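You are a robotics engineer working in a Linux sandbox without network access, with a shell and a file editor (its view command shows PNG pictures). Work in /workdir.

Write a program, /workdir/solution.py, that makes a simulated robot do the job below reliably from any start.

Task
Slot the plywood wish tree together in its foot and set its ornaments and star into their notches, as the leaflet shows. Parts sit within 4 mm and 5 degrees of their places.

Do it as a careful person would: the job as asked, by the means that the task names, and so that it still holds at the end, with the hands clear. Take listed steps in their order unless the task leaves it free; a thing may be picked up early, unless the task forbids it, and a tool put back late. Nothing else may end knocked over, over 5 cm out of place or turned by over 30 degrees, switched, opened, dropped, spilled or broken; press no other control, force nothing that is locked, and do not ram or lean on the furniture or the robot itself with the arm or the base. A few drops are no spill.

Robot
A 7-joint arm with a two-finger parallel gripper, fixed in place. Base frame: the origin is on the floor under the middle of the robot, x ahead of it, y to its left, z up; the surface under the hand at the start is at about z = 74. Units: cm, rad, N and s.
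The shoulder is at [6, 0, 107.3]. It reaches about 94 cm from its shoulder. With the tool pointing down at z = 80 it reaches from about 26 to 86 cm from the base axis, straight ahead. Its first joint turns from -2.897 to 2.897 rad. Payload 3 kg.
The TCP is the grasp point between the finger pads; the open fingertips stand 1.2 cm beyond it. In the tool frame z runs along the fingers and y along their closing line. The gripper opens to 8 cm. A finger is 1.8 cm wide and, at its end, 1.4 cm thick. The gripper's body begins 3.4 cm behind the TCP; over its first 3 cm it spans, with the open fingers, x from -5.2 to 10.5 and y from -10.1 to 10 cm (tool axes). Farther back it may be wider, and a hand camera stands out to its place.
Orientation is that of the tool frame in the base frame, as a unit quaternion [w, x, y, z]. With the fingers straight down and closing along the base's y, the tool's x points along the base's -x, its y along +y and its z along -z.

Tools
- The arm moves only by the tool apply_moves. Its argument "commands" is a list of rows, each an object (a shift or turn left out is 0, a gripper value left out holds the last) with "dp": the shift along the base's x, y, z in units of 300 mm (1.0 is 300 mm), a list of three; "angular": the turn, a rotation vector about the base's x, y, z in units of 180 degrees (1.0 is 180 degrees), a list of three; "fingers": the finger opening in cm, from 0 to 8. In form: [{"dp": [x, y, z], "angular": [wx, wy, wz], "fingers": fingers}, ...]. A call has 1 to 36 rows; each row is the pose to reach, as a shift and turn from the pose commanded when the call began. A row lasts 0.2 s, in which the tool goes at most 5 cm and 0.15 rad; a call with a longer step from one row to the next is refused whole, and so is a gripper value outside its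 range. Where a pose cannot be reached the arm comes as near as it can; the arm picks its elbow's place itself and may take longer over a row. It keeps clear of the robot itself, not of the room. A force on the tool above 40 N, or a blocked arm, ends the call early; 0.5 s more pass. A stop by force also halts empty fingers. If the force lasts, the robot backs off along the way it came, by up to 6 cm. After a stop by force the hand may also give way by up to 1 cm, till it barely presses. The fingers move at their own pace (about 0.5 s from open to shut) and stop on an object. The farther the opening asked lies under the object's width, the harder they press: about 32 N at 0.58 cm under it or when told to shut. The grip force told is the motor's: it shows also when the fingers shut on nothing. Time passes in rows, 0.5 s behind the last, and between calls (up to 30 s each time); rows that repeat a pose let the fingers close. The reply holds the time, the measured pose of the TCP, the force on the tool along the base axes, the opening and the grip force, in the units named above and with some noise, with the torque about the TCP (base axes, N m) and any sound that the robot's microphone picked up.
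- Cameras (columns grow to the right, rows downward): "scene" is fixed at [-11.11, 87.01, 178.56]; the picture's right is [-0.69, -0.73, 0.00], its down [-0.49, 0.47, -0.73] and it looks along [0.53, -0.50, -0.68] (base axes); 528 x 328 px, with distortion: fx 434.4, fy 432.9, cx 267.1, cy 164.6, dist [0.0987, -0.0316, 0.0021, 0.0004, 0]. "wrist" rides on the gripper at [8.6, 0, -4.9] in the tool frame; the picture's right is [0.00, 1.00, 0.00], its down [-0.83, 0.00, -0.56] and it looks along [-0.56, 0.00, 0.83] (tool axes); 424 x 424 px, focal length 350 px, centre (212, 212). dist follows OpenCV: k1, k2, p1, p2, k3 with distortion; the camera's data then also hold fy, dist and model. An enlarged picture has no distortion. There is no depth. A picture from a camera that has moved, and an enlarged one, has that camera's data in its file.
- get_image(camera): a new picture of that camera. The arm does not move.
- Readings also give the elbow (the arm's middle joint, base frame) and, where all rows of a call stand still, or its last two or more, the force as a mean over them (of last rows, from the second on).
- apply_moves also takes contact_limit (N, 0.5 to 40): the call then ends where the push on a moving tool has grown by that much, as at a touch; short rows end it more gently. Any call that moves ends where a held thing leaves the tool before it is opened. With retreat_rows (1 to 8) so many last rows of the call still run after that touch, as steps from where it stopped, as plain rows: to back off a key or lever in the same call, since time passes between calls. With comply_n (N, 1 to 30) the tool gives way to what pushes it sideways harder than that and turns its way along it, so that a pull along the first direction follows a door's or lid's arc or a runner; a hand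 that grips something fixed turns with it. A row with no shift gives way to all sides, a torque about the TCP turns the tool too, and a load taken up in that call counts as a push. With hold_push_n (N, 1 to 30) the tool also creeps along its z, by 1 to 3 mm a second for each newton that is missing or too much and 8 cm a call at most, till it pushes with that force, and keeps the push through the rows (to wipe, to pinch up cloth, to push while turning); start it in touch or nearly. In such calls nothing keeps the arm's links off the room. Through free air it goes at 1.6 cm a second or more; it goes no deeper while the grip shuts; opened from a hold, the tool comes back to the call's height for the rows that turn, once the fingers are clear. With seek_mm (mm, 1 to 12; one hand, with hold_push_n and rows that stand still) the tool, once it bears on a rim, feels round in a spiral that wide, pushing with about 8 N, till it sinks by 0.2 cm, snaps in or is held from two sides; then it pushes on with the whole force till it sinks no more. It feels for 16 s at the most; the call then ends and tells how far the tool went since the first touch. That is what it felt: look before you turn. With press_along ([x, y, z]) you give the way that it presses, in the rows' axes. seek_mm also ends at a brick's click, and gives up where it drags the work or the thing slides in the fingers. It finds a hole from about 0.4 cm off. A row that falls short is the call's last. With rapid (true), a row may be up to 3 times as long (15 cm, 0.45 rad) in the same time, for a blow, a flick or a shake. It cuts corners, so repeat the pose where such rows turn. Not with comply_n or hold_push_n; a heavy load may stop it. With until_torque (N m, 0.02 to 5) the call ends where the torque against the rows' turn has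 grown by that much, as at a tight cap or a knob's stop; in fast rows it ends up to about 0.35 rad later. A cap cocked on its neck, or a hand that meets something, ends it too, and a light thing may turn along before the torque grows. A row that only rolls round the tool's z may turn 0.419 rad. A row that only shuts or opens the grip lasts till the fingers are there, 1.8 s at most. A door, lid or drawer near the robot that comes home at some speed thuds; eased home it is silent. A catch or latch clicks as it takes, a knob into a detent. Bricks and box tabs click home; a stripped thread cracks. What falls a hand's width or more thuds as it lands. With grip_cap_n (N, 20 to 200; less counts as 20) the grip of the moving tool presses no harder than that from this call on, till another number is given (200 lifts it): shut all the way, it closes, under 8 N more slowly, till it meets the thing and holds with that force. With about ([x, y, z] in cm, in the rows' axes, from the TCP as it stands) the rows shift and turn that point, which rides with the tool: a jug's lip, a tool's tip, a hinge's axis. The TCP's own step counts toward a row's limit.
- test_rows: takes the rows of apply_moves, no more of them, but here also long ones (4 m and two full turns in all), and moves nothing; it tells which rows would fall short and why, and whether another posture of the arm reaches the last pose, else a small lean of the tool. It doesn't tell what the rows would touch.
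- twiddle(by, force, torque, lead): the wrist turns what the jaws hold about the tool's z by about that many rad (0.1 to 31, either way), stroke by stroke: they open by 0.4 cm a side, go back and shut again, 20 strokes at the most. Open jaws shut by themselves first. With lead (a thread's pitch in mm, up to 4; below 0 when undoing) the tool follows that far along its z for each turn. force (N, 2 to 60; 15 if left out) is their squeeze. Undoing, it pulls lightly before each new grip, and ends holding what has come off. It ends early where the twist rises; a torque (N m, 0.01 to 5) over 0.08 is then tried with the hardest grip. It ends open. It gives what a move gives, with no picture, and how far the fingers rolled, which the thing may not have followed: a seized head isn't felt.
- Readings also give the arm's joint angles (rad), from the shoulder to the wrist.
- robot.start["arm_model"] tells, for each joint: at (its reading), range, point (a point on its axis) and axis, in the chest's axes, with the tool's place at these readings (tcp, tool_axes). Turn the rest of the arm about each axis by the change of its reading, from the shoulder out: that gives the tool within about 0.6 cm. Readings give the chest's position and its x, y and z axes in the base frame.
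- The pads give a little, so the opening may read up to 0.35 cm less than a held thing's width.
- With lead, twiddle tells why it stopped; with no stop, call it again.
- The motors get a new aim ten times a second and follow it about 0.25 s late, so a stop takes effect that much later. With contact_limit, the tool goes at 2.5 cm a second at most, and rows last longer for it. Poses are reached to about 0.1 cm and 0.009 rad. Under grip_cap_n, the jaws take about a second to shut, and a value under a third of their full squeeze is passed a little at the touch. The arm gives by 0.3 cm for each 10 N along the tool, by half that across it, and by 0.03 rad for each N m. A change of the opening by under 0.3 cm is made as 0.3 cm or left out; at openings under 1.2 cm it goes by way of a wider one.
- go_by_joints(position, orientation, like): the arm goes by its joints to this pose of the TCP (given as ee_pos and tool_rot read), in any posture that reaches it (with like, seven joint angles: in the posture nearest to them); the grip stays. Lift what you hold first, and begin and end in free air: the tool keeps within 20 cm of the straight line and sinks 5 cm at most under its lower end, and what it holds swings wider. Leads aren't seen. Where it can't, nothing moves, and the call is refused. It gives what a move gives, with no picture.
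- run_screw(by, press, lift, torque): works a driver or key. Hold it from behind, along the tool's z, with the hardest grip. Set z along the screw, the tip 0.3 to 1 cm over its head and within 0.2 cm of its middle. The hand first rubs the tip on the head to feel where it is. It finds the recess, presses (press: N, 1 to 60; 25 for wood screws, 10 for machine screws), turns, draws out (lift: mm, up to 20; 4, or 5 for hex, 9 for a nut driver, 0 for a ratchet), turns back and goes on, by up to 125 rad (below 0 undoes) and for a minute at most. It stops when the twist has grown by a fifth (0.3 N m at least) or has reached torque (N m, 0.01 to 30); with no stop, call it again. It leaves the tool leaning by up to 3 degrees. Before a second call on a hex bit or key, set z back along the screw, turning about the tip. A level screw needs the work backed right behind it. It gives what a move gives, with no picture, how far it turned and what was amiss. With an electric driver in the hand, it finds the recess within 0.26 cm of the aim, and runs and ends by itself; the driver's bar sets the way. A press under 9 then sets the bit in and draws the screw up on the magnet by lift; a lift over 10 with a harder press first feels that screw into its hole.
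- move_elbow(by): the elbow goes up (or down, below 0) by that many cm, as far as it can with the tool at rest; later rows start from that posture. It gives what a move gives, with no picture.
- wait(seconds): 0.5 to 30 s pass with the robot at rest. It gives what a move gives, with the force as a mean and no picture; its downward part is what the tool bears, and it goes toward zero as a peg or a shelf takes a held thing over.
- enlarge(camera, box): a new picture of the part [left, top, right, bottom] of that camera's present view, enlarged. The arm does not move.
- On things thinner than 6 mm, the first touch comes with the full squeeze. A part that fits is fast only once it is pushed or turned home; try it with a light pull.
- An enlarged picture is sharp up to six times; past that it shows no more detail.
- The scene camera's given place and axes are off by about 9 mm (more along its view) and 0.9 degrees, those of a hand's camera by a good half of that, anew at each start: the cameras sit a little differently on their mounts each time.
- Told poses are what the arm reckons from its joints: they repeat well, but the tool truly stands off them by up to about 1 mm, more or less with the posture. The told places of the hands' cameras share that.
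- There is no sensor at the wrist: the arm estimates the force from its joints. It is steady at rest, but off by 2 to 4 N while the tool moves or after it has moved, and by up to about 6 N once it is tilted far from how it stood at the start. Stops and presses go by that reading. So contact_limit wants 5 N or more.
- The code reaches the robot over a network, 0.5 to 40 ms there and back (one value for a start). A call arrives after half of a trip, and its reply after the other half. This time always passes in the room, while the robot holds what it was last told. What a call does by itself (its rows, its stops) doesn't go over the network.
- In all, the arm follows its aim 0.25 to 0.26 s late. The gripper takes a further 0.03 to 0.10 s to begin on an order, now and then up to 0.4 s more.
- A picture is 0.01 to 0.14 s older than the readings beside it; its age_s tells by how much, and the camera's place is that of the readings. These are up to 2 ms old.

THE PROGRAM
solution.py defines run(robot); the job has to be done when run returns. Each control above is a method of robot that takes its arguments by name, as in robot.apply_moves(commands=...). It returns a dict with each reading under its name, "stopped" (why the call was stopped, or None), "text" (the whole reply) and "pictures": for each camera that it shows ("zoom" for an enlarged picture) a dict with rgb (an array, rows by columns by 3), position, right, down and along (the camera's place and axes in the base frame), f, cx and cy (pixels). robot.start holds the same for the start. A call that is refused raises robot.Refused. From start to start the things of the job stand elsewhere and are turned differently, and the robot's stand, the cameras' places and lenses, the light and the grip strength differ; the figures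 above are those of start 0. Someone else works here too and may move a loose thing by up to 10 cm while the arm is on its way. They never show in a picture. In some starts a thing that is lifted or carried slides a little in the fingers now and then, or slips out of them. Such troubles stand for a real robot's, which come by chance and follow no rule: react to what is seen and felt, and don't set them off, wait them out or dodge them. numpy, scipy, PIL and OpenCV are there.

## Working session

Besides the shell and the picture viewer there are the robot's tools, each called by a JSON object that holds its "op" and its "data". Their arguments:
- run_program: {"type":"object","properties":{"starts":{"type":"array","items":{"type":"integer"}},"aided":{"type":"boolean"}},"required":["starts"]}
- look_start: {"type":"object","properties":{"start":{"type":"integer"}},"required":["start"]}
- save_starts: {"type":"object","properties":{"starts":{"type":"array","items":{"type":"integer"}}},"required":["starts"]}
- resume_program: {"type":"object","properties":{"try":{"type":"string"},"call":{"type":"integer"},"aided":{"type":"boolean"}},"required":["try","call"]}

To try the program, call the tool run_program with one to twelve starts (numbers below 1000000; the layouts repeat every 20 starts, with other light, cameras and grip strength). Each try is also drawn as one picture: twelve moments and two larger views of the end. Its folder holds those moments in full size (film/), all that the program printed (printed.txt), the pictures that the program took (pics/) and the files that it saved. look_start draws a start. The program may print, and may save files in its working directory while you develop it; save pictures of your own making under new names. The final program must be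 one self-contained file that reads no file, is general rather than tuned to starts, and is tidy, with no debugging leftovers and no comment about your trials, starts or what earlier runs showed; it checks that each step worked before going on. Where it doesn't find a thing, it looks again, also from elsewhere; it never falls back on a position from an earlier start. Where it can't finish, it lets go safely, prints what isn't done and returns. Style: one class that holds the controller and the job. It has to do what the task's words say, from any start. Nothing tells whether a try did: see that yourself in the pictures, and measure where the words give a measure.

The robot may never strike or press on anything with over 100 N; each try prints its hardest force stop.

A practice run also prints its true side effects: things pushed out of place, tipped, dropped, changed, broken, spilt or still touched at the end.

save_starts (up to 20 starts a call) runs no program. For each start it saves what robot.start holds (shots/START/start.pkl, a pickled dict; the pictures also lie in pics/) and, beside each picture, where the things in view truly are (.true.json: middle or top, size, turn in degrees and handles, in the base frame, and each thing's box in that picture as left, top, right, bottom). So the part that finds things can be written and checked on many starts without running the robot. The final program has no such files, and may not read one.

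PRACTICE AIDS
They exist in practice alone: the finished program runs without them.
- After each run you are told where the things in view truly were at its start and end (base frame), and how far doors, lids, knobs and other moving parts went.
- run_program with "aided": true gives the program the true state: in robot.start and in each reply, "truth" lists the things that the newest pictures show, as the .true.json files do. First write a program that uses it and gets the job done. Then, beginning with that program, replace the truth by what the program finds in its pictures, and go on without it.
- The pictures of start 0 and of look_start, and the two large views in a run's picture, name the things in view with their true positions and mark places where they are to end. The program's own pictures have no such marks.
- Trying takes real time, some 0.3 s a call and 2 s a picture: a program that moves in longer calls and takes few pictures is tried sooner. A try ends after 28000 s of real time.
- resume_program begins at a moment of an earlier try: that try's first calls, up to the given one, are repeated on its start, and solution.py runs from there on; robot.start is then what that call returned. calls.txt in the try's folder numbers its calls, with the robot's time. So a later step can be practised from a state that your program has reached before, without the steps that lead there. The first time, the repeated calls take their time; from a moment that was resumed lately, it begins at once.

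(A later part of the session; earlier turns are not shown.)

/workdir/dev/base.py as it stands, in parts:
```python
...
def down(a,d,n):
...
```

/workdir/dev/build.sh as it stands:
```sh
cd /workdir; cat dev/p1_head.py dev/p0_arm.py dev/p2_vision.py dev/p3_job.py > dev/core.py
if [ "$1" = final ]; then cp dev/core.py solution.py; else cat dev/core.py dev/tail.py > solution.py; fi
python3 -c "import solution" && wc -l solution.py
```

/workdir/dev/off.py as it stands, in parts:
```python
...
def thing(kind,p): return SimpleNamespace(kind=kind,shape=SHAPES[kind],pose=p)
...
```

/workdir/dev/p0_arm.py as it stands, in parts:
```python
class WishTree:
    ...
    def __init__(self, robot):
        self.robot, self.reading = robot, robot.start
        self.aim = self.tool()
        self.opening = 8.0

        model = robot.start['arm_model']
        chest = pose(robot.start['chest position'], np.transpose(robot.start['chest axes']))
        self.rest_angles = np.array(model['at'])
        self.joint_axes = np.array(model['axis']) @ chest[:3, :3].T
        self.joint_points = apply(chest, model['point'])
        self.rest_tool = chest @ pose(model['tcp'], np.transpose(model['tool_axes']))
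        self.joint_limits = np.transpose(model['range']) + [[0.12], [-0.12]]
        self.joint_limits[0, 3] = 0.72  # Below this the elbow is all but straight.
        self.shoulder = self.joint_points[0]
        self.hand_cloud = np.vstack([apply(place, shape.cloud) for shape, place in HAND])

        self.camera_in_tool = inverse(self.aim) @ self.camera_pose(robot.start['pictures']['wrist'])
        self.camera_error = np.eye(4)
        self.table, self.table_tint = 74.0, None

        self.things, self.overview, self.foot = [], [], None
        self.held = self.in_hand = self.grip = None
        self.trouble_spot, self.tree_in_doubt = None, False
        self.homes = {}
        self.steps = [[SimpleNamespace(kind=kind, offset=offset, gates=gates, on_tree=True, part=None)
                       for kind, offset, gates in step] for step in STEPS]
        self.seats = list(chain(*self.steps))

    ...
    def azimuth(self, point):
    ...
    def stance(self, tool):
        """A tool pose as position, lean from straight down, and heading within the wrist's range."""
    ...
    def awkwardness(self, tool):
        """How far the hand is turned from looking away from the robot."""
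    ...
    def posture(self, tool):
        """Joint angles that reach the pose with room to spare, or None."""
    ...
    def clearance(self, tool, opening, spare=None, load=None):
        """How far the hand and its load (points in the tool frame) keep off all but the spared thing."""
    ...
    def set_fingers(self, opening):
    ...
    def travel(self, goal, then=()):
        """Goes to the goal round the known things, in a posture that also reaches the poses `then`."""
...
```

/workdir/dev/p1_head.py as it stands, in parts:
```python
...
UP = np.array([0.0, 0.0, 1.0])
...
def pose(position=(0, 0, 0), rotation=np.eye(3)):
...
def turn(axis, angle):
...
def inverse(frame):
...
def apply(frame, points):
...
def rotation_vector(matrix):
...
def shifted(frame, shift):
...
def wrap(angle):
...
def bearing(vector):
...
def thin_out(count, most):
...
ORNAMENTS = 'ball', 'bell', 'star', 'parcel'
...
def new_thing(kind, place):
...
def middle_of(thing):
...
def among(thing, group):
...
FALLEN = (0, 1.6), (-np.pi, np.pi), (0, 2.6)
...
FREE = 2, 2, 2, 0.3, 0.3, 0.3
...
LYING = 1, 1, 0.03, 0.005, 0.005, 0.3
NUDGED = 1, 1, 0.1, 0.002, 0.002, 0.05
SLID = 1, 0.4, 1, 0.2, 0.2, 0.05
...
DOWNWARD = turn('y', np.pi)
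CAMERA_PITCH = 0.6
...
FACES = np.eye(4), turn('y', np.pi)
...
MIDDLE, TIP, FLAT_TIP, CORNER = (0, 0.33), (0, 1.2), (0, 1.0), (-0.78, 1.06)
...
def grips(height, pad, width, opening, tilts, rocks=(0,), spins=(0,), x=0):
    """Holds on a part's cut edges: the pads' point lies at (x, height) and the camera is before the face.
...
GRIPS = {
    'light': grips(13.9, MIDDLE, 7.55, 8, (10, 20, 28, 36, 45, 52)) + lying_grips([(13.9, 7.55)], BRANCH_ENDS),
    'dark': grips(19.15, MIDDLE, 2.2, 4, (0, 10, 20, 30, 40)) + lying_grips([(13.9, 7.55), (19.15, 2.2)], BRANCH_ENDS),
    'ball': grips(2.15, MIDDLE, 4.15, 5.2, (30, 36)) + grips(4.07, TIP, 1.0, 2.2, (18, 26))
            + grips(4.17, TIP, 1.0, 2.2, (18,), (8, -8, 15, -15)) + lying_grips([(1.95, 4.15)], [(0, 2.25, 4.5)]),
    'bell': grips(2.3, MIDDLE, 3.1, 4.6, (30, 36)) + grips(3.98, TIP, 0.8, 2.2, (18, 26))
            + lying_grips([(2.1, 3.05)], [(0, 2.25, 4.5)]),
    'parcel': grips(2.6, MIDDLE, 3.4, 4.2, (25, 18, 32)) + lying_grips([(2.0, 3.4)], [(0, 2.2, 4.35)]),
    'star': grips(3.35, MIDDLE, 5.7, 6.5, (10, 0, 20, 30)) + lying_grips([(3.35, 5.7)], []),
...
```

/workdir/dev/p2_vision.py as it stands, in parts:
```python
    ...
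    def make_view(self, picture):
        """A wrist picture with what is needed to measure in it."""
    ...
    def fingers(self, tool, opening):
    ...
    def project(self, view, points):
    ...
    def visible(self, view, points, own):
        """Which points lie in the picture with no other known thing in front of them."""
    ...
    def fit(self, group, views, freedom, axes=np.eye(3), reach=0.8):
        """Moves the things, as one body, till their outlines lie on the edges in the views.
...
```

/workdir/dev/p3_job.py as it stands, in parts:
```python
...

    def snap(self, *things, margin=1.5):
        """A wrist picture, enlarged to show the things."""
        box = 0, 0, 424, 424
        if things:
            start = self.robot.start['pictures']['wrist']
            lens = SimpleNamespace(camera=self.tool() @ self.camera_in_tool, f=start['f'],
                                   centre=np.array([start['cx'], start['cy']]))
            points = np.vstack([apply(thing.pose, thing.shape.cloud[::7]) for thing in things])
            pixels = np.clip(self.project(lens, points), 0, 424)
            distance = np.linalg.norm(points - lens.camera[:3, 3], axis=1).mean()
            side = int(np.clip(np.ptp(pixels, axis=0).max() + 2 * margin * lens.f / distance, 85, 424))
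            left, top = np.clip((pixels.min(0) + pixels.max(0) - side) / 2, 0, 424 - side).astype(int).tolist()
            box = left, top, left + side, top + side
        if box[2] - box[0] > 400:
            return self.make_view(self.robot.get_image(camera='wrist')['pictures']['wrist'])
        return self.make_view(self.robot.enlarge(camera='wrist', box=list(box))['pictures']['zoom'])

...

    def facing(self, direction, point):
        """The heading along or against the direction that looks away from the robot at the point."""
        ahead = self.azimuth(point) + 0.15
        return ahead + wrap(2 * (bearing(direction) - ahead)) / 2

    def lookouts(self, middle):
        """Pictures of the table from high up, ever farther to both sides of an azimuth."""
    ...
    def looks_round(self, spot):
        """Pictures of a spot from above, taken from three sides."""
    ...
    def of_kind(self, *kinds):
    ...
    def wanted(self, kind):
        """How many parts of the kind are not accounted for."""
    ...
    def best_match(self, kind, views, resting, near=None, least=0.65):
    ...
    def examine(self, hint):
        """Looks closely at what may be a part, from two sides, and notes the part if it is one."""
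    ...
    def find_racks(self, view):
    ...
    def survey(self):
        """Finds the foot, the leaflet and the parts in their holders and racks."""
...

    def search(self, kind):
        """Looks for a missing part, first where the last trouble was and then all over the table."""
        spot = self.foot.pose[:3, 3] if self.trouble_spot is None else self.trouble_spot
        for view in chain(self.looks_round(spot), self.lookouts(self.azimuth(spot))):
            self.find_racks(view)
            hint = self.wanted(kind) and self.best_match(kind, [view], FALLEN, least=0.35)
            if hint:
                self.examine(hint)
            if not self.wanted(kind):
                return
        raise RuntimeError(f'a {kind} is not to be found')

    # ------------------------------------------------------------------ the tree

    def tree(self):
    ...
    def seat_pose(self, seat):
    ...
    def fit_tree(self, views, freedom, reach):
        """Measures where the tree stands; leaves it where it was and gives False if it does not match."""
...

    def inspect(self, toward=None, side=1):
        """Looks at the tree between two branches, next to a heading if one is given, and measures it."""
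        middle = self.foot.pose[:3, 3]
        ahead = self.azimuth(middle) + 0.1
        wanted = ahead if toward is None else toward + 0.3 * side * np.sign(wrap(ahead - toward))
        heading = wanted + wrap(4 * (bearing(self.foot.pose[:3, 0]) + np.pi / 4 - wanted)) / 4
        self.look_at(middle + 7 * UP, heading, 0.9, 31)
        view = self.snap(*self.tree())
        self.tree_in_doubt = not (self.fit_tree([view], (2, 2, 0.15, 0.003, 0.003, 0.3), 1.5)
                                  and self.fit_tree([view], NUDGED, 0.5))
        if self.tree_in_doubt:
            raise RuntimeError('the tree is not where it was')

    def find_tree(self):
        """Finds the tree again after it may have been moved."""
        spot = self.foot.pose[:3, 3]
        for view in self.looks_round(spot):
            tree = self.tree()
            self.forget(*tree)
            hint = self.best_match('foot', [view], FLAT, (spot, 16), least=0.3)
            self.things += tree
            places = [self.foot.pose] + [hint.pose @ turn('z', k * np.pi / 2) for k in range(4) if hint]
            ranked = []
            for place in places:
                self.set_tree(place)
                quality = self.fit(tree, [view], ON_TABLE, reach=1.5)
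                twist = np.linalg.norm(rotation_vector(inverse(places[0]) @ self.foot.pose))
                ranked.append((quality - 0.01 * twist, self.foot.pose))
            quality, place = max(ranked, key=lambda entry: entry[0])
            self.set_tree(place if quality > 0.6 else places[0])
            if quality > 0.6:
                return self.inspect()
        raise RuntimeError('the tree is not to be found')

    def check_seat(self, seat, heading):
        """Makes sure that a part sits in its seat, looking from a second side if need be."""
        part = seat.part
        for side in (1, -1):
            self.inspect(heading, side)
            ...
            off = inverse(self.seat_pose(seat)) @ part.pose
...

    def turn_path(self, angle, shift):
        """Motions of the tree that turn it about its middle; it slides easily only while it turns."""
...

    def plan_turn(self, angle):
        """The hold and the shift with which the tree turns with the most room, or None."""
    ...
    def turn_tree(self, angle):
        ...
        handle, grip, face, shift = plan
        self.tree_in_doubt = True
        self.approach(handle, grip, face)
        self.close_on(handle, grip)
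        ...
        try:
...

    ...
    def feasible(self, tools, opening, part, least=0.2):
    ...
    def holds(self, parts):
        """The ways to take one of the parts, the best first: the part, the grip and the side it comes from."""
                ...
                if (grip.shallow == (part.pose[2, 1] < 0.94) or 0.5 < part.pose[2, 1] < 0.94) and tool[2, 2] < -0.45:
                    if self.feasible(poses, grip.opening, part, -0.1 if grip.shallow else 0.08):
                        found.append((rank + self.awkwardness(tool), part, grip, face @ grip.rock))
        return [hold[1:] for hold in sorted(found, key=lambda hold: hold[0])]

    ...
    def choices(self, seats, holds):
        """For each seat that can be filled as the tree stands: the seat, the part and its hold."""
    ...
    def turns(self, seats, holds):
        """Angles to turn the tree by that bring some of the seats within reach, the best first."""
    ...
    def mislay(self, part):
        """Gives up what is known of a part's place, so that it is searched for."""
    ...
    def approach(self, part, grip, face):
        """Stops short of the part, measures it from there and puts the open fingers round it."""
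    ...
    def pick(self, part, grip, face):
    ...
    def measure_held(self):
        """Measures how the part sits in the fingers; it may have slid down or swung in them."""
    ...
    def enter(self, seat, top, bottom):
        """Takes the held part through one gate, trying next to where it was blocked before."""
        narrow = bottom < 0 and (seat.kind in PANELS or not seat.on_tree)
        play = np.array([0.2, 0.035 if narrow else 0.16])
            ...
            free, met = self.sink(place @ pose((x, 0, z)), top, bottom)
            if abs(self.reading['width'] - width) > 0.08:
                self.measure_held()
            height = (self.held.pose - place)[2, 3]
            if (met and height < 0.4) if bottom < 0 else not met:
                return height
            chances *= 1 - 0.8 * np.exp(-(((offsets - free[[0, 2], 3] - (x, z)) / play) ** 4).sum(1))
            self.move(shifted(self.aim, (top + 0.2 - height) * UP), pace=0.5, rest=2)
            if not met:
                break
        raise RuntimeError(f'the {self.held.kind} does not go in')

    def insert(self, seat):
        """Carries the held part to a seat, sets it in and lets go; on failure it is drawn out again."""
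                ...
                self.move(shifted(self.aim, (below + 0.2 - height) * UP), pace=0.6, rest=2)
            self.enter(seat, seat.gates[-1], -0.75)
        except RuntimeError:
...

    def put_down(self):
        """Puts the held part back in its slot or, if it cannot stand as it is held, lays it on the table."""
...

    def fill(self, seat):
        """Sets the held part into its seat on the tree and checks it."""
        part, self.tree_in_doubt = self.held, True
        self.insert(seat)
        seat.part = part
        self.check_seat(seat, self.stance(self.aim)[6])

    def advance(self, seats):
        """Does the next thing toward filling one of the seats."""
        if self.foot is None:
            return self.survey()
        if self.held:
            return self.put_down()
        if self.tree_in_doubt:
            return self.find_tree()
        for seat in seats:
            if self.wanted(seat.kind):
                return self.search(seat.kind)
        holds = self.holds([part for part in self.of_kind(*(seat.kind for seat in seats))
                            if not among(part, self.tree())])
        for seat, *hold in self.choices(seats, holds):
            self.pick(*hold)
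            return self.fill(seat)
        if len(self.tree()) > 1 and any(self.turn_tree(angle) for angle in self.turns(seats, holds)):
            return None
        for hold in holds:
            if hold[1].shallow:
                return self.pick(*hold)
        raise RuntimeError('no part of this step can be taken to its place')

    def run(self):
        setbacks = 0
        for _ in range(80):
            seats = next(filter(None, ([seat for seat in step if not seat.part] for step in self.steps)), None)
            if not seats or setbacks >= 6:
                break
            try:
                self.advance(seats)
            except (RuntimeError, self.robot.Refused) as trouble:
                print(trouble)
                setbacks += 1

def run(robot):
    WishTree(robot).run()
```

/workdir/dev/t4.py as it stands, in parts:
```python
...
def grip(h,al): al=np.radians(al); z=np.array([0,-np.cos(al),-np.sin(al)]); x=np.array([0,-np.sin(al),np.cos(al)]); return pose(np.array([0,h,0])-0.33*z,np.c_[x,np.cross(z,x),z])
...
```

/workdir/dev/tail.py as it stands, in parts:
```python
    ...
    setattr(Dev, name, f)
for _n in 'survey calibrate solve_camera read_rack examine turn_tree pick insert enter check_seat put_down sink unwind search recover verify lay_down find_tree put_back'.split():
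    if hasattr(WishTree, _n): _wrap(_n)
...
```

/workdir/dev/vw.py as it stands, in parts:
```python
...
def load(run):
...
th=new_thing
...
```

View /workdir/dev/m.png

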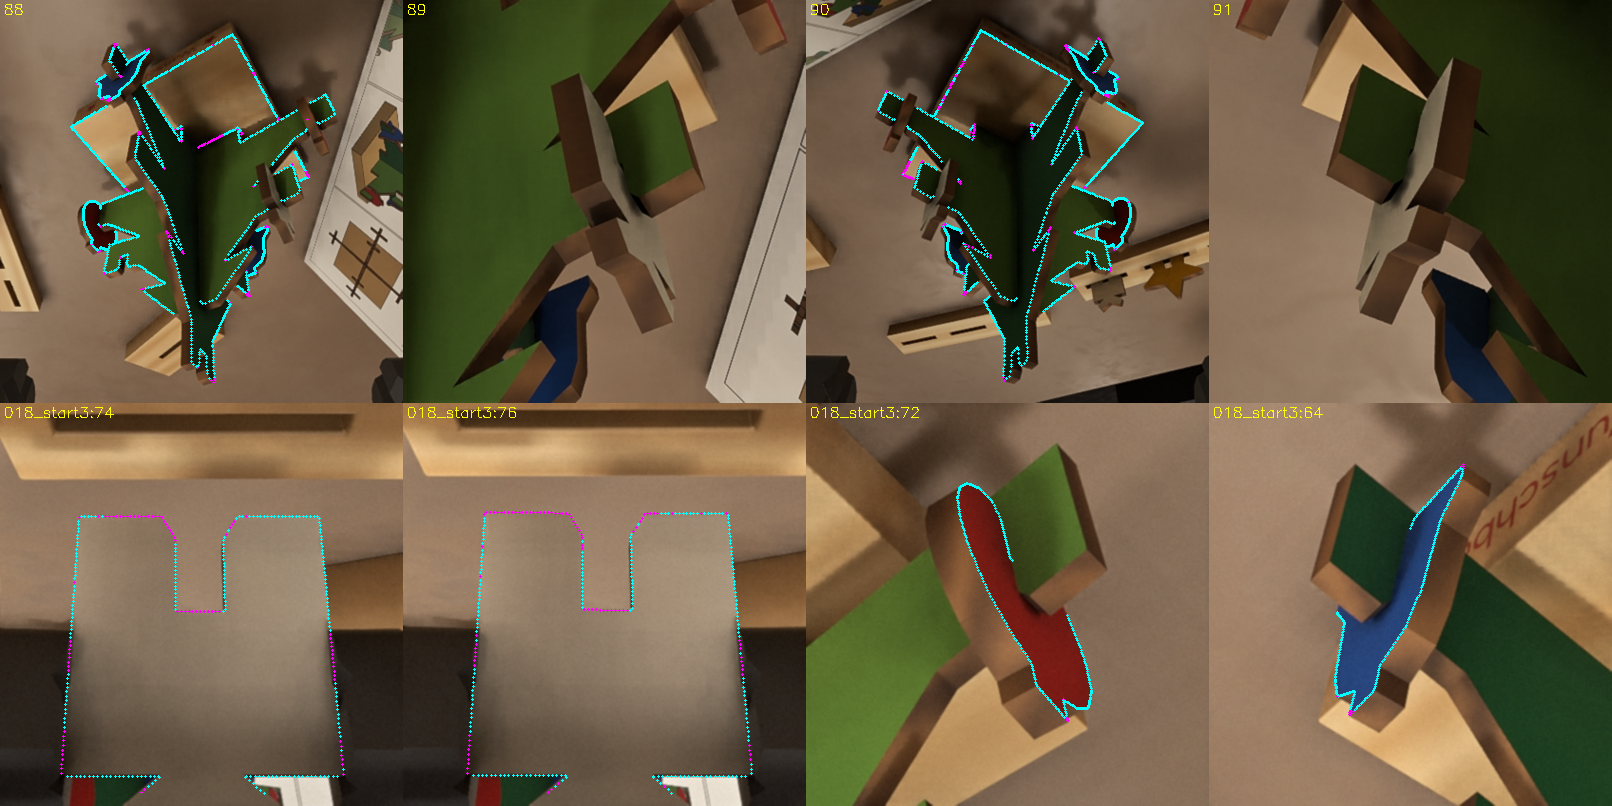

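```bash
cd /workdir; awk '$1+0>=405 && $1+0<=437' runs/018_start3/log.txt | sed 's/\([^ ]\)  */\1 /g' | cut -c1-170; ls runs/018_start3; cat runs/018_start3/printed.txt | tail -20
```

```text
 408 at [64.39 21.34 87.37] e [-0.08 0.04 0. ] [ 1 0 -1] F [1.8, -1.0, -3.8] w 0.88 q [ 0.16 0.5 0.26 1.94 -0.64 0.79 1.91] 
 408 ok ball v67 0.96 [64.47 21. 82.12] d0.08 r0.5
 408 ok foot+ v67 0.83 [69.28 12.91 75.26] d0.13 r0.2
 408 >enter ball 3.50 -0.75
 408 ok ball v69 0.95 [64.47 21.02 82.12] d0.00 r0.0
 408 ok foot+ v69 0.82 [69.28 12.92 75.25] d0.01 r0.1
 408 >sink 3.50 -0.75
 411 at [64.45 21.1 86.99] e [-0.07 -0.01 0. ] [ 0 -2 3] F [-1.0, -0.9, -2.0] w 0.88 
 412 at [64.42 21.12 86.52] e [-0.1 0.01 0.03] [ 0 -2 3] F [1.8, -2.5, -1.5] w 0.88 
 413 at [64.58 21.14 86.02] e [-0.02 0.04 -0.02] [ 0 -2 -3] F [1.6, 0.5, -2.7] w 0.88 
 414 at [64.57 21.11 85.8 ] e [-0.03 0.01 0.01] [ 0 -2 -3] F [0.3, -0.7, -0.1] w 0.88 
 415 at [64.55 21.11 85.52] e [-0.05 0.01 -0.02] [ 0 -2 -3] F [1.9, 0.1, -1.0] w 0.88 
 416 at [64.57 21.15 85.31] e [-0.03 0.05 0.02] [ 0 -2 -3] F [-0.5, 1.4, -3.7] w 0.88 
 418 at [64.56 21.12 84.99] e [-0.04 0.02 -0.05] [ 0 -2 -3] F [0.0, -0.6, -1.5] w 0.88 
 419 at [64.56 21.11 84.79] e [-0.04 0.01 0. ] [ 0 -2 -3] F [-0.1, 0.8, -0.8] w 0.88 
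 420 at [64.56 21.14 84.55] e [-0.04 0.04 0.01] [ 0 -2 -3] F [-0.8, -1.5, 0.2] w 0.88 
 421 at [64.53 21.13 84.24] e [-0.07 0.03 -0.05] [ 0 -2 -3] F [-0.9, 0.5, -0.6] w 0.88 
 422 at [64.54 21.13 84.02] e [-0.06 0.03 -0.02] [ 0 -2 -3] F [-0.7, 1.8, -2.2] w 0.88 
 423 at [64.55 21.13 83.78] e [-0.05 0.03 -0.01] [ 0 -2 -3] F [1.0, -0.4, -0.8] w 0.88 
 424 at [64.58 21.14 83.57] e [-0.02 0.04 0.03] [ 0 -2 -3] F [-0.3, 1.5, -0.9] w 0.88 
 425 at [64.52 21.26 83.44] e [-0.08 0.16 0.15] [ 1 -1 -1] F [0.1, 1.8, 2.3] w 0.88 
 426 at [64.52 21.35 83.32] e [-0.08 0.25 0.28] [ 3 -2 -1] F [-1.3, 2.0, 2.8] w 0.88 
 426 <sink x -0.09 z 0.13 yaw -0.004 h -0.17 aim [0. 0.]
 426 <enter -0.17
 427 at [64.53 21.28 83.43] e [-0.07 0.18 0.11] [ 4 -1 -1] F [-0.7, 1.1, 0.3] w 0.88 
 429 at [64.52 21.15 83.33] e [-0.08 0.05 0.01] [ 4 -1 -1] F [-2.2, -1.7, -0.8] w 2.18 
 431 at [63.92 22.16 87.1 ] e [-0.07 0. -0.03] [ 4 -1 -1] F [3.1, -1.2, -1.2] w 2.18 q [ 0.15 0.5 0.28 1.94 -0.65 0.79 1.94] 
 431 >check_seat ball -1.05
 433 at [63.92 22.16 87.1 ] e [-0.07 0. -0.03] [ 4 -1 -1] F [3.1, -1.3, -1.2] w 7.98 
 437 at [55.18 16.71 99.5 ] e [-0.07 0.07 0. ] [ 3 1 -4] F [-0.1, 1.2, -1.9] w 7.98 q [-0.06 -0.08 0.41 2.44 -0.27 0.54 0.83] 
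 437 ok foot+ v71 0.80 [69.25 12.96 75.22] d0.06 r0.3
 437 ok foot+ v71 0.81 [69.25 12.96 75.22] d0.04 r0.1
 437 fit ball v72 0.98 [64.58 20.84 78.38] d0.20 r4.4
 437 >pick parcel w3.4/25 
calls.txt
film
film.png
log.txt
pics
printed.txt
solution.py
views.pkl
no part of this step can be taken to its place
no part of this step can be taken to its place
no part of this step can be taken to its place
no part of this step can be taken to its place
no part of this step can be taken to its place
no part of this step can be taken to its place
filled li da be be ba ba pa -- -- 
```

```bash
cd /workdir; cat > dev/seatoff.py <<'E'
import sys; sys.path.insert(0,'/workdir/dev')
from vw import *
for run in sys.argv[1:]:
    D,w=load(run)
    for n,e in enumerate(D['views']):
        for g in e['fits']:
            if len(g)==1 and g[0][0] in ORNAMENTS and e['width']>7.9:
                k,p=g[0]
                c=[q for kk,q in e['things'] if kk==k]; q=min(c,key=lambda q:np.linalg.norm((q-p)[:3,3]))
                if p[2,3]>77:
                    off=inverse(q)@p; print(run,n,k,off[:3,3],np.degrees(rotation_vector(off)))
E
python3 dev/seatoff.py 018_start3 018_start5 018_start16 017_start3 017_start16
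```

```text
Traceback (most recent call last):
  File "/workdir/dev/seatoff.py", line 9, in <module>
    c=[q for kk,q in e['things'] if kk==k]; q=min(c,key=lambda q:np.linalg.norm((q-p)[:3,3]))
                                              ~~~^^^^^^^^^^^^^^^^^^^^^^^^^^^^^^^^^^^^^^^^^^^^
ValueError: min() iterable argument is empty
```

```bash
cd /workdir; sed -i 's/c=\[q for kk,q in e\[.things.\] if kk==k\]; q=/c=[q for kk,q in e["things"] if kk==k] or [p]; q=/' dev/seatoff.py; python3 dev/seatoff.py 018_start3 018_start5 018_start16 017_start3 017_start16;  awk '$1+0>=214 && $1+0<=228' runs/018_start3/log.txt | sed 's/\([^ ]\)  */\1 /g' | cut -c1-120
```

```text
018_start3 44 bell [ 0.04 -0.03 -0.04] [-0.02  0.28  0.03]
018_start3 52 ball [0.28 0.27 0.1 ] [ 0.08 -0.02 -0.37]
018_start3 54 ball [-0.04  0.11  0.03] [ 0.24 -0.27  0.4 ]
018_start3 64 bell [-0.01  0.05  0.04] [-0.23  2.82 -0.14]
018_start3 72 ball [-0.13  0.14  0.02] [-0.09 -4.39  0.16]
018_start3 82 parcel [-0.12  0.11 -0.06] [-0.28 -0.05  0.17]
018_start5 55 bell [ 0.06  0.06 -0.  ] [-0.1   0.29 -0.08]
018_start5 63 ball [-0.14  0.17 -0.05] [-0.15  0.12  0.32]
018_start5 73 bell [-0.    0.03 -0.01] [0.03 1.21 0.  ]
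018_start5 81 ball [-0.12  0.12  0.02] [ 0.06 -0.59  0.  ]
018_start5 89 parcel [0. 0. 0.] [0. 0. 0.]
018_start5 91 parcel [0. 0. 0.] [0. 0. 0.]
018_start5 101 parcel [ 3.37  5.41 -0.04] [-4.45 44.05 13.85]
018_start5 114 parcel [-0.25 -1.31  5.2 ] [-45.3   19.54  -1.2 ]
018_start5 114 parcel [ 5.82  0.32 -2.5 ] [92.18 20.18 81.89]
018_start5 114 parcel [-2.88  4.46  0.99] [-93.98 -15.49 104.54]
018_start5 127 parcel [-0.42 -0.49  0.5 ] [-4.12 15.11  3.3 ]
018_start5 127 parcel [-3.22 -2.67  0.24] [  41.     79.11 -106.48]
018_start5 135 parcel [0.55 0.7  0.28] [ 6.99 -6.22  3.98]
018_start5 135 parcel [-3.6   5.68  3.18] [ 27.11 -67.37 138.21]
018_start5 142 parcel [ 0.05 -0.42 -0.01] [ 6.79  2.81 19.72]
018_start5 155 parcel [0.29 1.46 0.97] [-21.07  41.1  -22.55]
018_start5 155 parcel [-2.07  6.2   2.27] [-65.07  34.31  63.22]
018_start16 44 bell [-0.16 -0.02  0.08] [-0.09  0.63 -0.08]
018_start16 52 ball [-0.18  0.24 -0.09] [-0.07 -0.12  0.41]
018_start16 62 bell [ 0.09 -0.07 -0.04] [-0.02 -0.64  0.  ]
018_start16 70 ball [-0.13  0.17  0.03] [ 0.1  -0.74  0.25]
018_start16 78 parcel [-0.15  0.2   0.12] [ 0.14 -0.14  0.15]
018_start16 88 parcel [0. 0. 0.] [0. 0. 0.]
018_start16 90 parcel [ 0.05  0.11 -0.06] [ 0.11 -0.04 -0.05]
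018_start16 98 star [-0.17  0.1   0.17] [ 0.26  0.65 -0.09]
017_start16 43 bell [ 0.05 -0.   -0.03] [-0.09  0.1  -0.14]
017_start16 51 ball [0.13 0.18 0.04] [ 0.25 -0.27 -0.08]
017_start16 61 bell [0.16 0.2  0.09] [-0.04 -0.42  0.2 ]
 214 at [70.42 2.45 82.19] e [-0.08 0.02 0.02] [-2 -4 1] F [0.9, -0.8, -1.7] w 3.07 
 215 at [70.45 2.44 81.95] e [-0.05 0.01 0.03] [-2 -4 1] F [0.7, 0.4, -0.1] w 3.07 
 216 at [70.43 2.41 81.71] e [-0.07 -0.02 0.04] [-2 -4 1] F [2.7, 1.2, -1.1] w 3.07 
 217 at [70.41 2.43 81.41] e [-0.09 -0. -0.01] [-2 -4 1] F [1.1, -1.2, -3.7] w 3.07 
 218 at [70.42 2.42 81.17] e [-0.08 -0.01 0. ] [-2 -4 1] F [3.0, -0.8, -1.9] w 3.07 
 219 at [70.44 2.41 80.93] e [-0.06 -0.02 0.01] [-2 -4 1] F [2.3, 0.3, -0.1] w 3.07 
 220 at [70.47 2.4 80.72] e [-0.03 -0.03 0.05] [-2 -4 1] F [0.7, -2.3, 1.1] w 3.07 
 222 at [70.42 2.31 80.54] e [-0.08 -0.12 0.12] [-5 -3 0] F [-0.4, -3.5, 0.1] w 3.07 
 223 at [70.49 2.27 80.42] e [-0.01 -0.16 0.25] [-5 -7 2] F [0.8, -4.1, 5.7] w 3.07 
 223 <sink x -0.02 z 0.17 yaw -0.000 h -0.45 aim [0. 0.]
 223 <enter -0.45
 224 at [70.46 2.34 80.51] e [-0.04 -0.09 0.09] [-3 -4 3] F [0.0, -2.5, 0.8] w 3.07 
 225 at [70.49 2.47 80.41] e [-0.01 0.04 -0.01] [2 1 1] F [1.4, 0.4, -2.9] w 4.58 
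 227 at [70.49 0.44 83.92] e [-0.04 -0.01 0.03] [2 1 1] F [2.7, 1.0, -1.5] w 4.58 q [-0.1 0.65 0. 1.76 0.67 0.92 -2.16] 
 227 >check_seat bell 1.59
```

```bash
cd /workdir; cat > dev/state.py <<'E'
import sys; sys.path.insert(0,'/workdir/dev')
from vw import *
def state(run):
    D,w=load(run); e=D['views'][-1]; w.camera_error=e['err']; w.table=e['table']; w.table_tint=e['tint']
    w.things=[th(*t) for t in D['things']]; w.foot=w.of_kind('foot')[0]
    for s in w.seats:
        for t in w.of_kind(s.kind):
            if np.linalg.norm((w.seat_pose(s)-t.pose)[:3,3])<0.6: s.part=t
    return D,w
if __name__=='__main__':
    D,w=state(sys.argv[1])
    for t in w.things: print(t.kind,t.pose[:3,3],round(np.degrees(bearing(t.pose[:3,0]))),among(t,w.tree()))
    seats=next(filter(None,([s for s in st if not s.part] for st in w.steps)))
    parts=[p for p in w.of_kind(*(s.kind for s in seats)) if not among(p,w.tree())]
    h=w.holds(parts); print(len(h))
    for p in parts:
        for g,f in product(GRIPS[p.kind],FACES):
            tool=p.pose@f@g.rock@g.tool
            if not g.shallow: print(p.kind,g.width,[round(w.clearance(t,g.opening,p),2) for t in (tool, tool @ pose((0, 0, -2)), tool @ pose((0, 0, -4)), shifted(tool, 2.5 * UP))], w.posture(tool) is not None)
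    a=w.turns(seats,h); print(np.array(a))
    print([w.plan_turn(x) is not None for x in a])
E
python3 dev/state.py 018_start3
```

```text
leaflet [89.93 21.46 87.21] -99 False
foot [69.22 12.99 75.27] -60 True
light [69.22 12.99 74.97] -60 True
holder [65.6  37.6  75.16] 93 False
dark [69.22 12.99 74.97] 30 True
holder [ 66.76 -11.51  75.16] -93 False
long_rack [51.09  8.91 74.77] 79 False
bell [61.28  8.34 78.28] 120 True
ball [73.86  5.01 78.19] 30 True
star [51.67 12.13 74.83] 79 False
parcel [53.   18.61 74.72] 79 False
short_rack [52.38 42.12 74.75] 60 False
bell [77.18 17.59 78.27] 120 True
ball [64.61 20.92 78.35] 30 True
parcel [66.44 17.76 84.02] 30 True
0
parcel 3.4 [np.float64(-0.65), np.float64(-0.74), np.float64(-0.79), np.float64(-0.66)] True
parcel 3.4 [np.float64(0.05), np.float64(0.16), np.float64(2.06), np.float64(0.37)] True
parcel 3.4 [np.float64(-0.45), np.float64(-0.74), np.float64(-0.79), np.float64(-0.57)] True
parcel 3.4 [np.float64(0.03), np.float64(0.15), np.float64(2.03), np.float64(0.44)] True
parcel 3.4 [np.float64(-0.79), np.float64(-0.8), np.float64(-0.8), np.float64(-0.76)] True
parcel 3.4 [np.float64(0.04), np.float64(0.16), np.float64(2.04), np.float64(0.32)] False
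[]
[]
```

View /workdir/runs/018_start3/film.png

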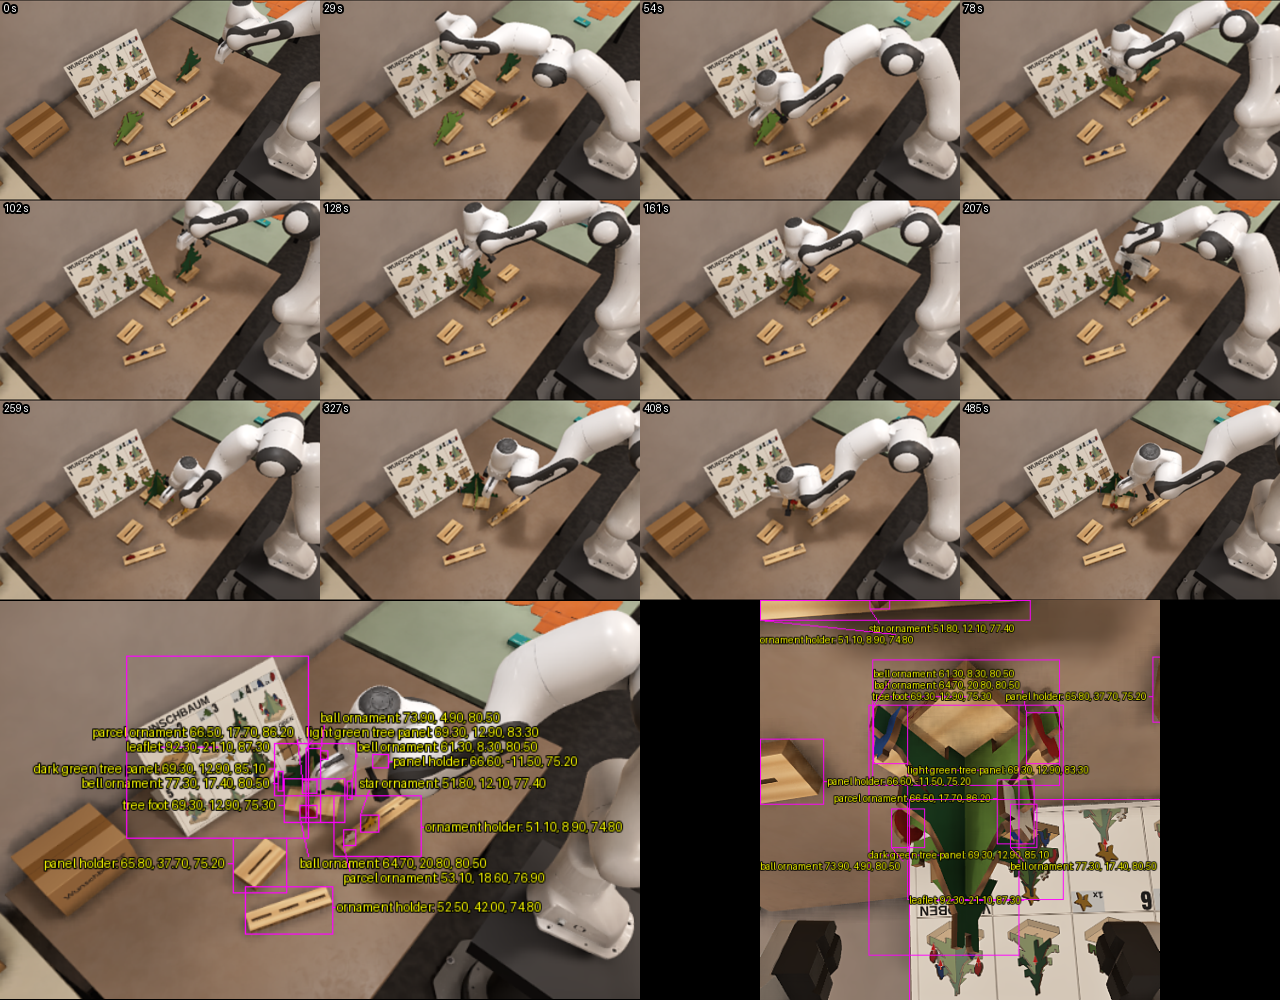

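```bash
cd /workdir; cp -r dev /tmp/dev_018; python3 - <<'E'
import re
def sub(path, old, new):
    s=open(path).read()
    assert s.count(old)==1, (path, old[:60], s.count(old))
    open(path,'w').write(s.replace(old,new))
J='dev/p3_job.py'; V='dev/p2_vision.py'; A='dev/p0_arm.py'; H='dev/p1_head.py'
def between(path, a, b, new):
    s=open(path).read(); i=s.index(a); j=s.index(b,i); open(path,'w').write(s[:i]+new+s[j:])

between(J,'    def snap(self','    def facing(self','''    def prospect(self, tool):
        """What the camera would see from a pose of the open hand, less the picture itself."""
        start = self.robot.start['pictures']['wrist']
        return SimpleNamespace(rgb=start['rgb'], camera=tool @ self.camera_in_tool, f=start['f'],
                               centre=np.array([start['cx'], start['cy']]), fingers=self.fingers(tool, 8))

    def snap(self, *things, margin=1.5):
        """A wrist picture, enlarged to show the things."""
        if things:
            lens = self.prospect(self.tool())
            size = len(lens.rgb)
            points = np.vstack([apply(thing.pose, thing.shape.cloud[::7]) for thing in things])
            pixels = np.clip(self.project(lens, points), 0, size)
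            distance = np.linalg.norm(points - lens.camera[:3, 3], axis=1).mean()
            side = int(max(np.ptp(pixels, axis=0).max() + 2 * margin * lens.f / distance, size / 5))
            if side < 0.95 * size:
                left, top = np.clip((pixels.min(0) + pixels.max(0) - side) / 2, 0, size - side).astype(int).tolist()
                reply = self.robot.enlarge(camera='wrist', box=[left, top, left + side, top + side])
                return self.make_view(reply['pictures']['zoom'])
        return self.make_view(self.robot.get_image(camera='wrist')['pictures']['wrist'])

    def viewpoint(self, point, heading, pitch, distance):
        """The pose of the hand from which the camera looks at the point; a pitch of 0 is straight down."""
        axes = turn('z', heading) @ turn('y', CAMERA_PITCH - pitch) @ DOWNWARD
        camera = axes @ self.camera_in_tool
        return shifted(axes, point - distance * camera[:3, 2] - camera[:3, 3])

    def look_from(self, tools):
        """Takes the empty hand to the first of the poses that is free, and opens it out of the camera's way."""
        tool = next((tool for tool in tools if self.feasible([tool], 8, None, 2.5)), None)
        if tool is None:
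            raise RuntimeError('found no place to look from')
        self.travel(tool)
        if self.opening < 8:
            self.set_fingers(8)

    def look_at(self, point, heading, pitch, distance):
        """Brings the camera to look at the point, from as near the wanted side as is free."""
        toward_front = np.sign(wrap(self.azimuth(point) - heading))
        changes = sorted(product((0, 0.25, 0.5, 0.9), (0, 0.2, -0.2), (0, 6, 14)),
                         key=lambda change: np.abs(change) @ (4, 3, 0.1))
        self.look_from(self.viewpoint(point, heading + toward_front * swing, pitch - steeper, distance + farther)
                       for swing, steeper, farther in changes)

    def look_at_face(self, part, avoid=()):
        """Brings the camera to where most of the part's face shows, but not to where the views were taken."""
        middle, shape = middle_of(part), part.shape
        rim = shape.rim[thin_out(len(shape.rim), 40)]

        def merit(tool):
            view = self.prospect(tool)
            sight = view.camera[:3, 3] - middle
            frontal = sight @ part.pose[:3, 2] / np.linalg.norm(sight)
            points = apply(part.pose, np.c_[rim, np.full(len(rim), np.sign(frontal) * shape.half)])
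            tried = any(np.linalg.norm((view.camera - old.camera)[:3, 3]) < 13 for old in avoid)
            effort = np.linalg.norm(sight) / 3 + np.linalg.norm(self.stance(tool)[3:] - self.stance(self.aim)[3:])
            return self.visible(view, points, part).mean() * min(abs(frontal), 0.6) - 0.025 * effort - tried

        self.look_from(sorted((self.viewpoint(middle, heading, pitch, distance + shape.radius)
                               for heading, pitch, distance
                               in product(np.arange(16) * np.pi / 8, (0.3, 0.6, 0.85, 1.1), (20, 28))),
                              key=merit, reverse=True))

''')

between(J,'    def search(self','    # ------------------------------------------------------------------ the tree','''    def search_seat(self, seat):
        """Looks whether a missing part has landed in or on a seat."""
        place = self.seat_pose(seat)
        self.look_at_face(new_thing(seat.kind, place))
        trials = [new_thing(seat.kind, shifted(place, height * UP)) for height in np.arange(0, seat.gates[0], 1.4)]
        view = self.snap(*trials, margin=3)
        for trial in trials:
            trial.quality = self.fit([trial], [view], FREE, reach=1.0)
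        part = max(trials, key=lambda trial: trial.quality)
        if part.quality > 0.6:
            self.things.append(part)
            self.judge(seat, part)

    def search(self, kind):
        """Looks for a missing part, first where the last trouble was and then all over the table."""
        spot = self.foot.pose[:3, 3] if self.trouble_spot is None else self.trouble_spot
        for seat in self.seats:
            near = np.linalg.norm((self.seat_pose(seat)[:3, 3] - spot)[:2]) < 4
            if seat.kind == kind and not seat.part and near and self.wanted(kind):
                self.search_seat(seat)
        views = chain(self.looks_round(spot), self.lookouts(self.azimuth(spot)))
        while self.wanted(kind):
            view = next(views, None)
            if view is None:
                raise RuntimeError(f'a {kind} is not to be found')
            self.find_racks(view)
            hint = self.wanted(kind) and self.best_match(kind, [view], FALLEN, least=0.35)
            if hint:
                self.examine(hint)

''')

between(J,'    def inspect(self','    def find_tree','''    def inspect(self):
        """Looks at the tree between two branches and measures it."""
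        middle = self.foot.pose[:3, 3]
        ahead = self.azimuth(middle) + 0.1
        heading = ahead + wrap(4 * (bearing(self.foot.pose[:3, 0]) + np.pi / 4 - ahead)) / 4
        self.look_at(middle + 7 * UP, heading, 0.9, 31)
        view = self.snap(*self.tree())
        self.tree_in_doubt = not (self.fit_tree([view], SWUNG, 1.5) and self.fit_tree([view], NUDGED, 0.5))
        if self.tree_in_doubt:
            raise RuntimeError('the tree is not where it was')

''')

between(J,'    def check_seat(self','    def turn_path','''    def judge(self, seat, part):
        """Counts the seat as filled if the part, as measured, sits well within what is allowed."""
        place = self.seat_pose(seat)
        off = inverse(place @ FACES[int(place[:3, 0] @ part.pose[:3, 0] < 0)]) @ part.pose
        distance = np.linalg.norm(apply(off, part.shape.centre) - part.shape.centre)
        seat.checked = distance < 0.4 and np.linalg.norm(rotation_vector(off)) < np.radians(3.5)
        seat.part = part if seat.checked else None
        if seat.checked:
            part.pose = place
        return seat.checked

    def check_seat(self, seat):
        """Makes sure that a part sits in its seat, looking from a second side if it seems not to."""
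        part, views, seen = seat.part, [], None
        for _ in range(2):
            seat.part, part.pose = part, self.seat_pose(seat)
            self.look_at_face(part, avoid=views)
            views.append(self.snap(*self.tree()))
            self.tree_in_doubt = not self.fit_tree(views[-1:], NUDGED, 0.8)
            if self.tree_in_doubt:
                raise RuntimeError('the tree is not where it was')
            if self.fit([part], [self.snap(part)], IN_SEAT, reach=0.6) > 0.6:
                seen = part.pose
                if self.judge(seat, part):
                    return
        seat.part = None
        if seen is None:
            self.mislay(part)
        else:
            part.pose = seen
        raise RuntimeError(f'the {part.kind} does not sit in its place')

    def doubt_tree(self):
        self.tree_in_doubt = True
        for seat in self.seats:
            seat.checked = False

''')
sub(J,'''        self.tree_in_doubt = True
        self.approach(handle''','''        self.doubt_tree()
        self.approach(handle''')
sub(J,'''                    if self.feasible(poses, grip.opening, part, -0.1 if grip.shallow else 0.08):
                        found.append((rank + self.awkwardness(tool), part, grip, face @ grip.rock))''',
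'''                    if self.feasible(poses, grip.opening, part, -0.1):
                        tight = not grip.shallow and self.clearance(tool, grip.opening, part) < 0.08
                        found.append((20 * tight + rank + self.awkwardness(tool), part, grip, face @ grip.rock))''')
sub(H,"'parcel': grips(2.6, MIDDLE, 3.4, 4.2, (25, 18, 32))","'parcel': grips(2.6, MIDDLE, 3.4, 4.2, (25, 18, 32)) + grips(2.6, MIDDLE, 3.4, 3.9, (25, 18))\n             ")
sub(H,"NUDGED =","IN_SEAT = 0.5, 0.5, 0.5, 0.1, 0.1, 0.1\nSWUNG = 2, 2, 0.15, 0.003, 0.003, 0.3\nNUDGED =")
sub(A,"on_tree=True, part=None)","on_tree=True,\n                                       part=None, checked=False)")
sub(J,"narrow = bottom < 0 and","narrow = bottom == 0 and")
sub(J,'''            if abs(self.reading['width'] - width) > 0.08:
                self.measure_held()
            height = (self.held.pose - place)[2, 3]
            if (met and height < 0.4) if bottom < 0 else not met:
                return height
''','''            if abs(self.reading['width'] - width) > 0.08 or not met and bottom == 0:
                self.measure_held()
            height = (self.held.pose - place)[2, 3]
            if height < 0.45 if bottom == 0 else not met:
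                return height
''')
sub(J,'''            if not met:
                break
        raise RuntimeError(f'the {self.held.kind} does not go in')''','''        raise RuntimeError(f'the {self.held.kind} does not go in')''')
sub(J,"self.enter(seat, seat.gates[-1], -0.75)","self.enter(seat, seat.gates[-1], 0.0)")
between(J,'    def fill(self','def run(robot)','''    def fill(self, seat):
        """Sets the held part into its seat on the tree and checks it."""
        part = self.held
        try:
            self.insert(seat)
        except RuntimeError:
            self.doubt_tree()
            raise
        seat.part, seat.checked = part, False
        self.check_seat(seat)

    def advance(self):
        """Does the next thing that the job needs."""
        if self.foot is None:
            return self.survey()
        if self.held:
            return self.put_down()
        if self.tree_in_doubt:
            return self.find_tree()
        step = next((step for step in self.steps if not all(seat.part for seat in step)), [])
        seats = [seat for seat in step if not seat.part]
        for seat in self.seats:
            if seat.part and not seat.checked and len(seats) == len(step):
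                return self.check_seat(seat)
        for seat in seats:
            if self.wanted(seat.kind):
                return self.search(seat.kind)
        holds = self.holds([part for part in self.of_kind(*(seat.kind for seat in seats))
                            if not among(part, self.tree())])
        for seat, *hold in self.choices(seats, holds):
            self.pick(*hold)
            return self.fill(seat)
        if len(self.tree()) > 1 and any(self.turn_tree(angle) for angle in self.turns(seats, holds)):
            return None
        for hold in holds:
            if hold[1].shallow:
                return self.pick(*hold)
        raise RuntimeError('no part of this step can be taken to its place')

    def attempt(self, action):
        try:
            action()
            return True
        except (RuntimeError, self.robot.Refused) as trouble:
            print(f'setback: {trouble}')
            return False

    def finish(self):
        """Frees the hand, takes it clear and tells how the job stands."""
        for _ in range(3):
            if self.held:
                self.attempt(self.put_down)
        self.attempt(self.unwind)
        left = [seat.kind for seat in self.seats if not (seat.part and seat.checked)]
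        print('not done: ' + ', '.join(left) if left else 'the tree is finished')

    def run(self):
        most_filled, rounds, setbacks = 0, 0, 0
        while rounds < 25 and setbacks < 6 and not all(seat.part and seat.checked for seat in self.seats):
            rounds += 1
            setbacks += not self.attempt(self.advance)
            if len(self.tree()) > most_filled:
                most_filled, rounds, setbacks = len(self.tree()), 0, 0
        self.finish()


''')
E
sed -i "s/ search recover/ search search_seat recover/" dev/tail.py; sh dev/build.sh
```

```text
1471 solution.py
```

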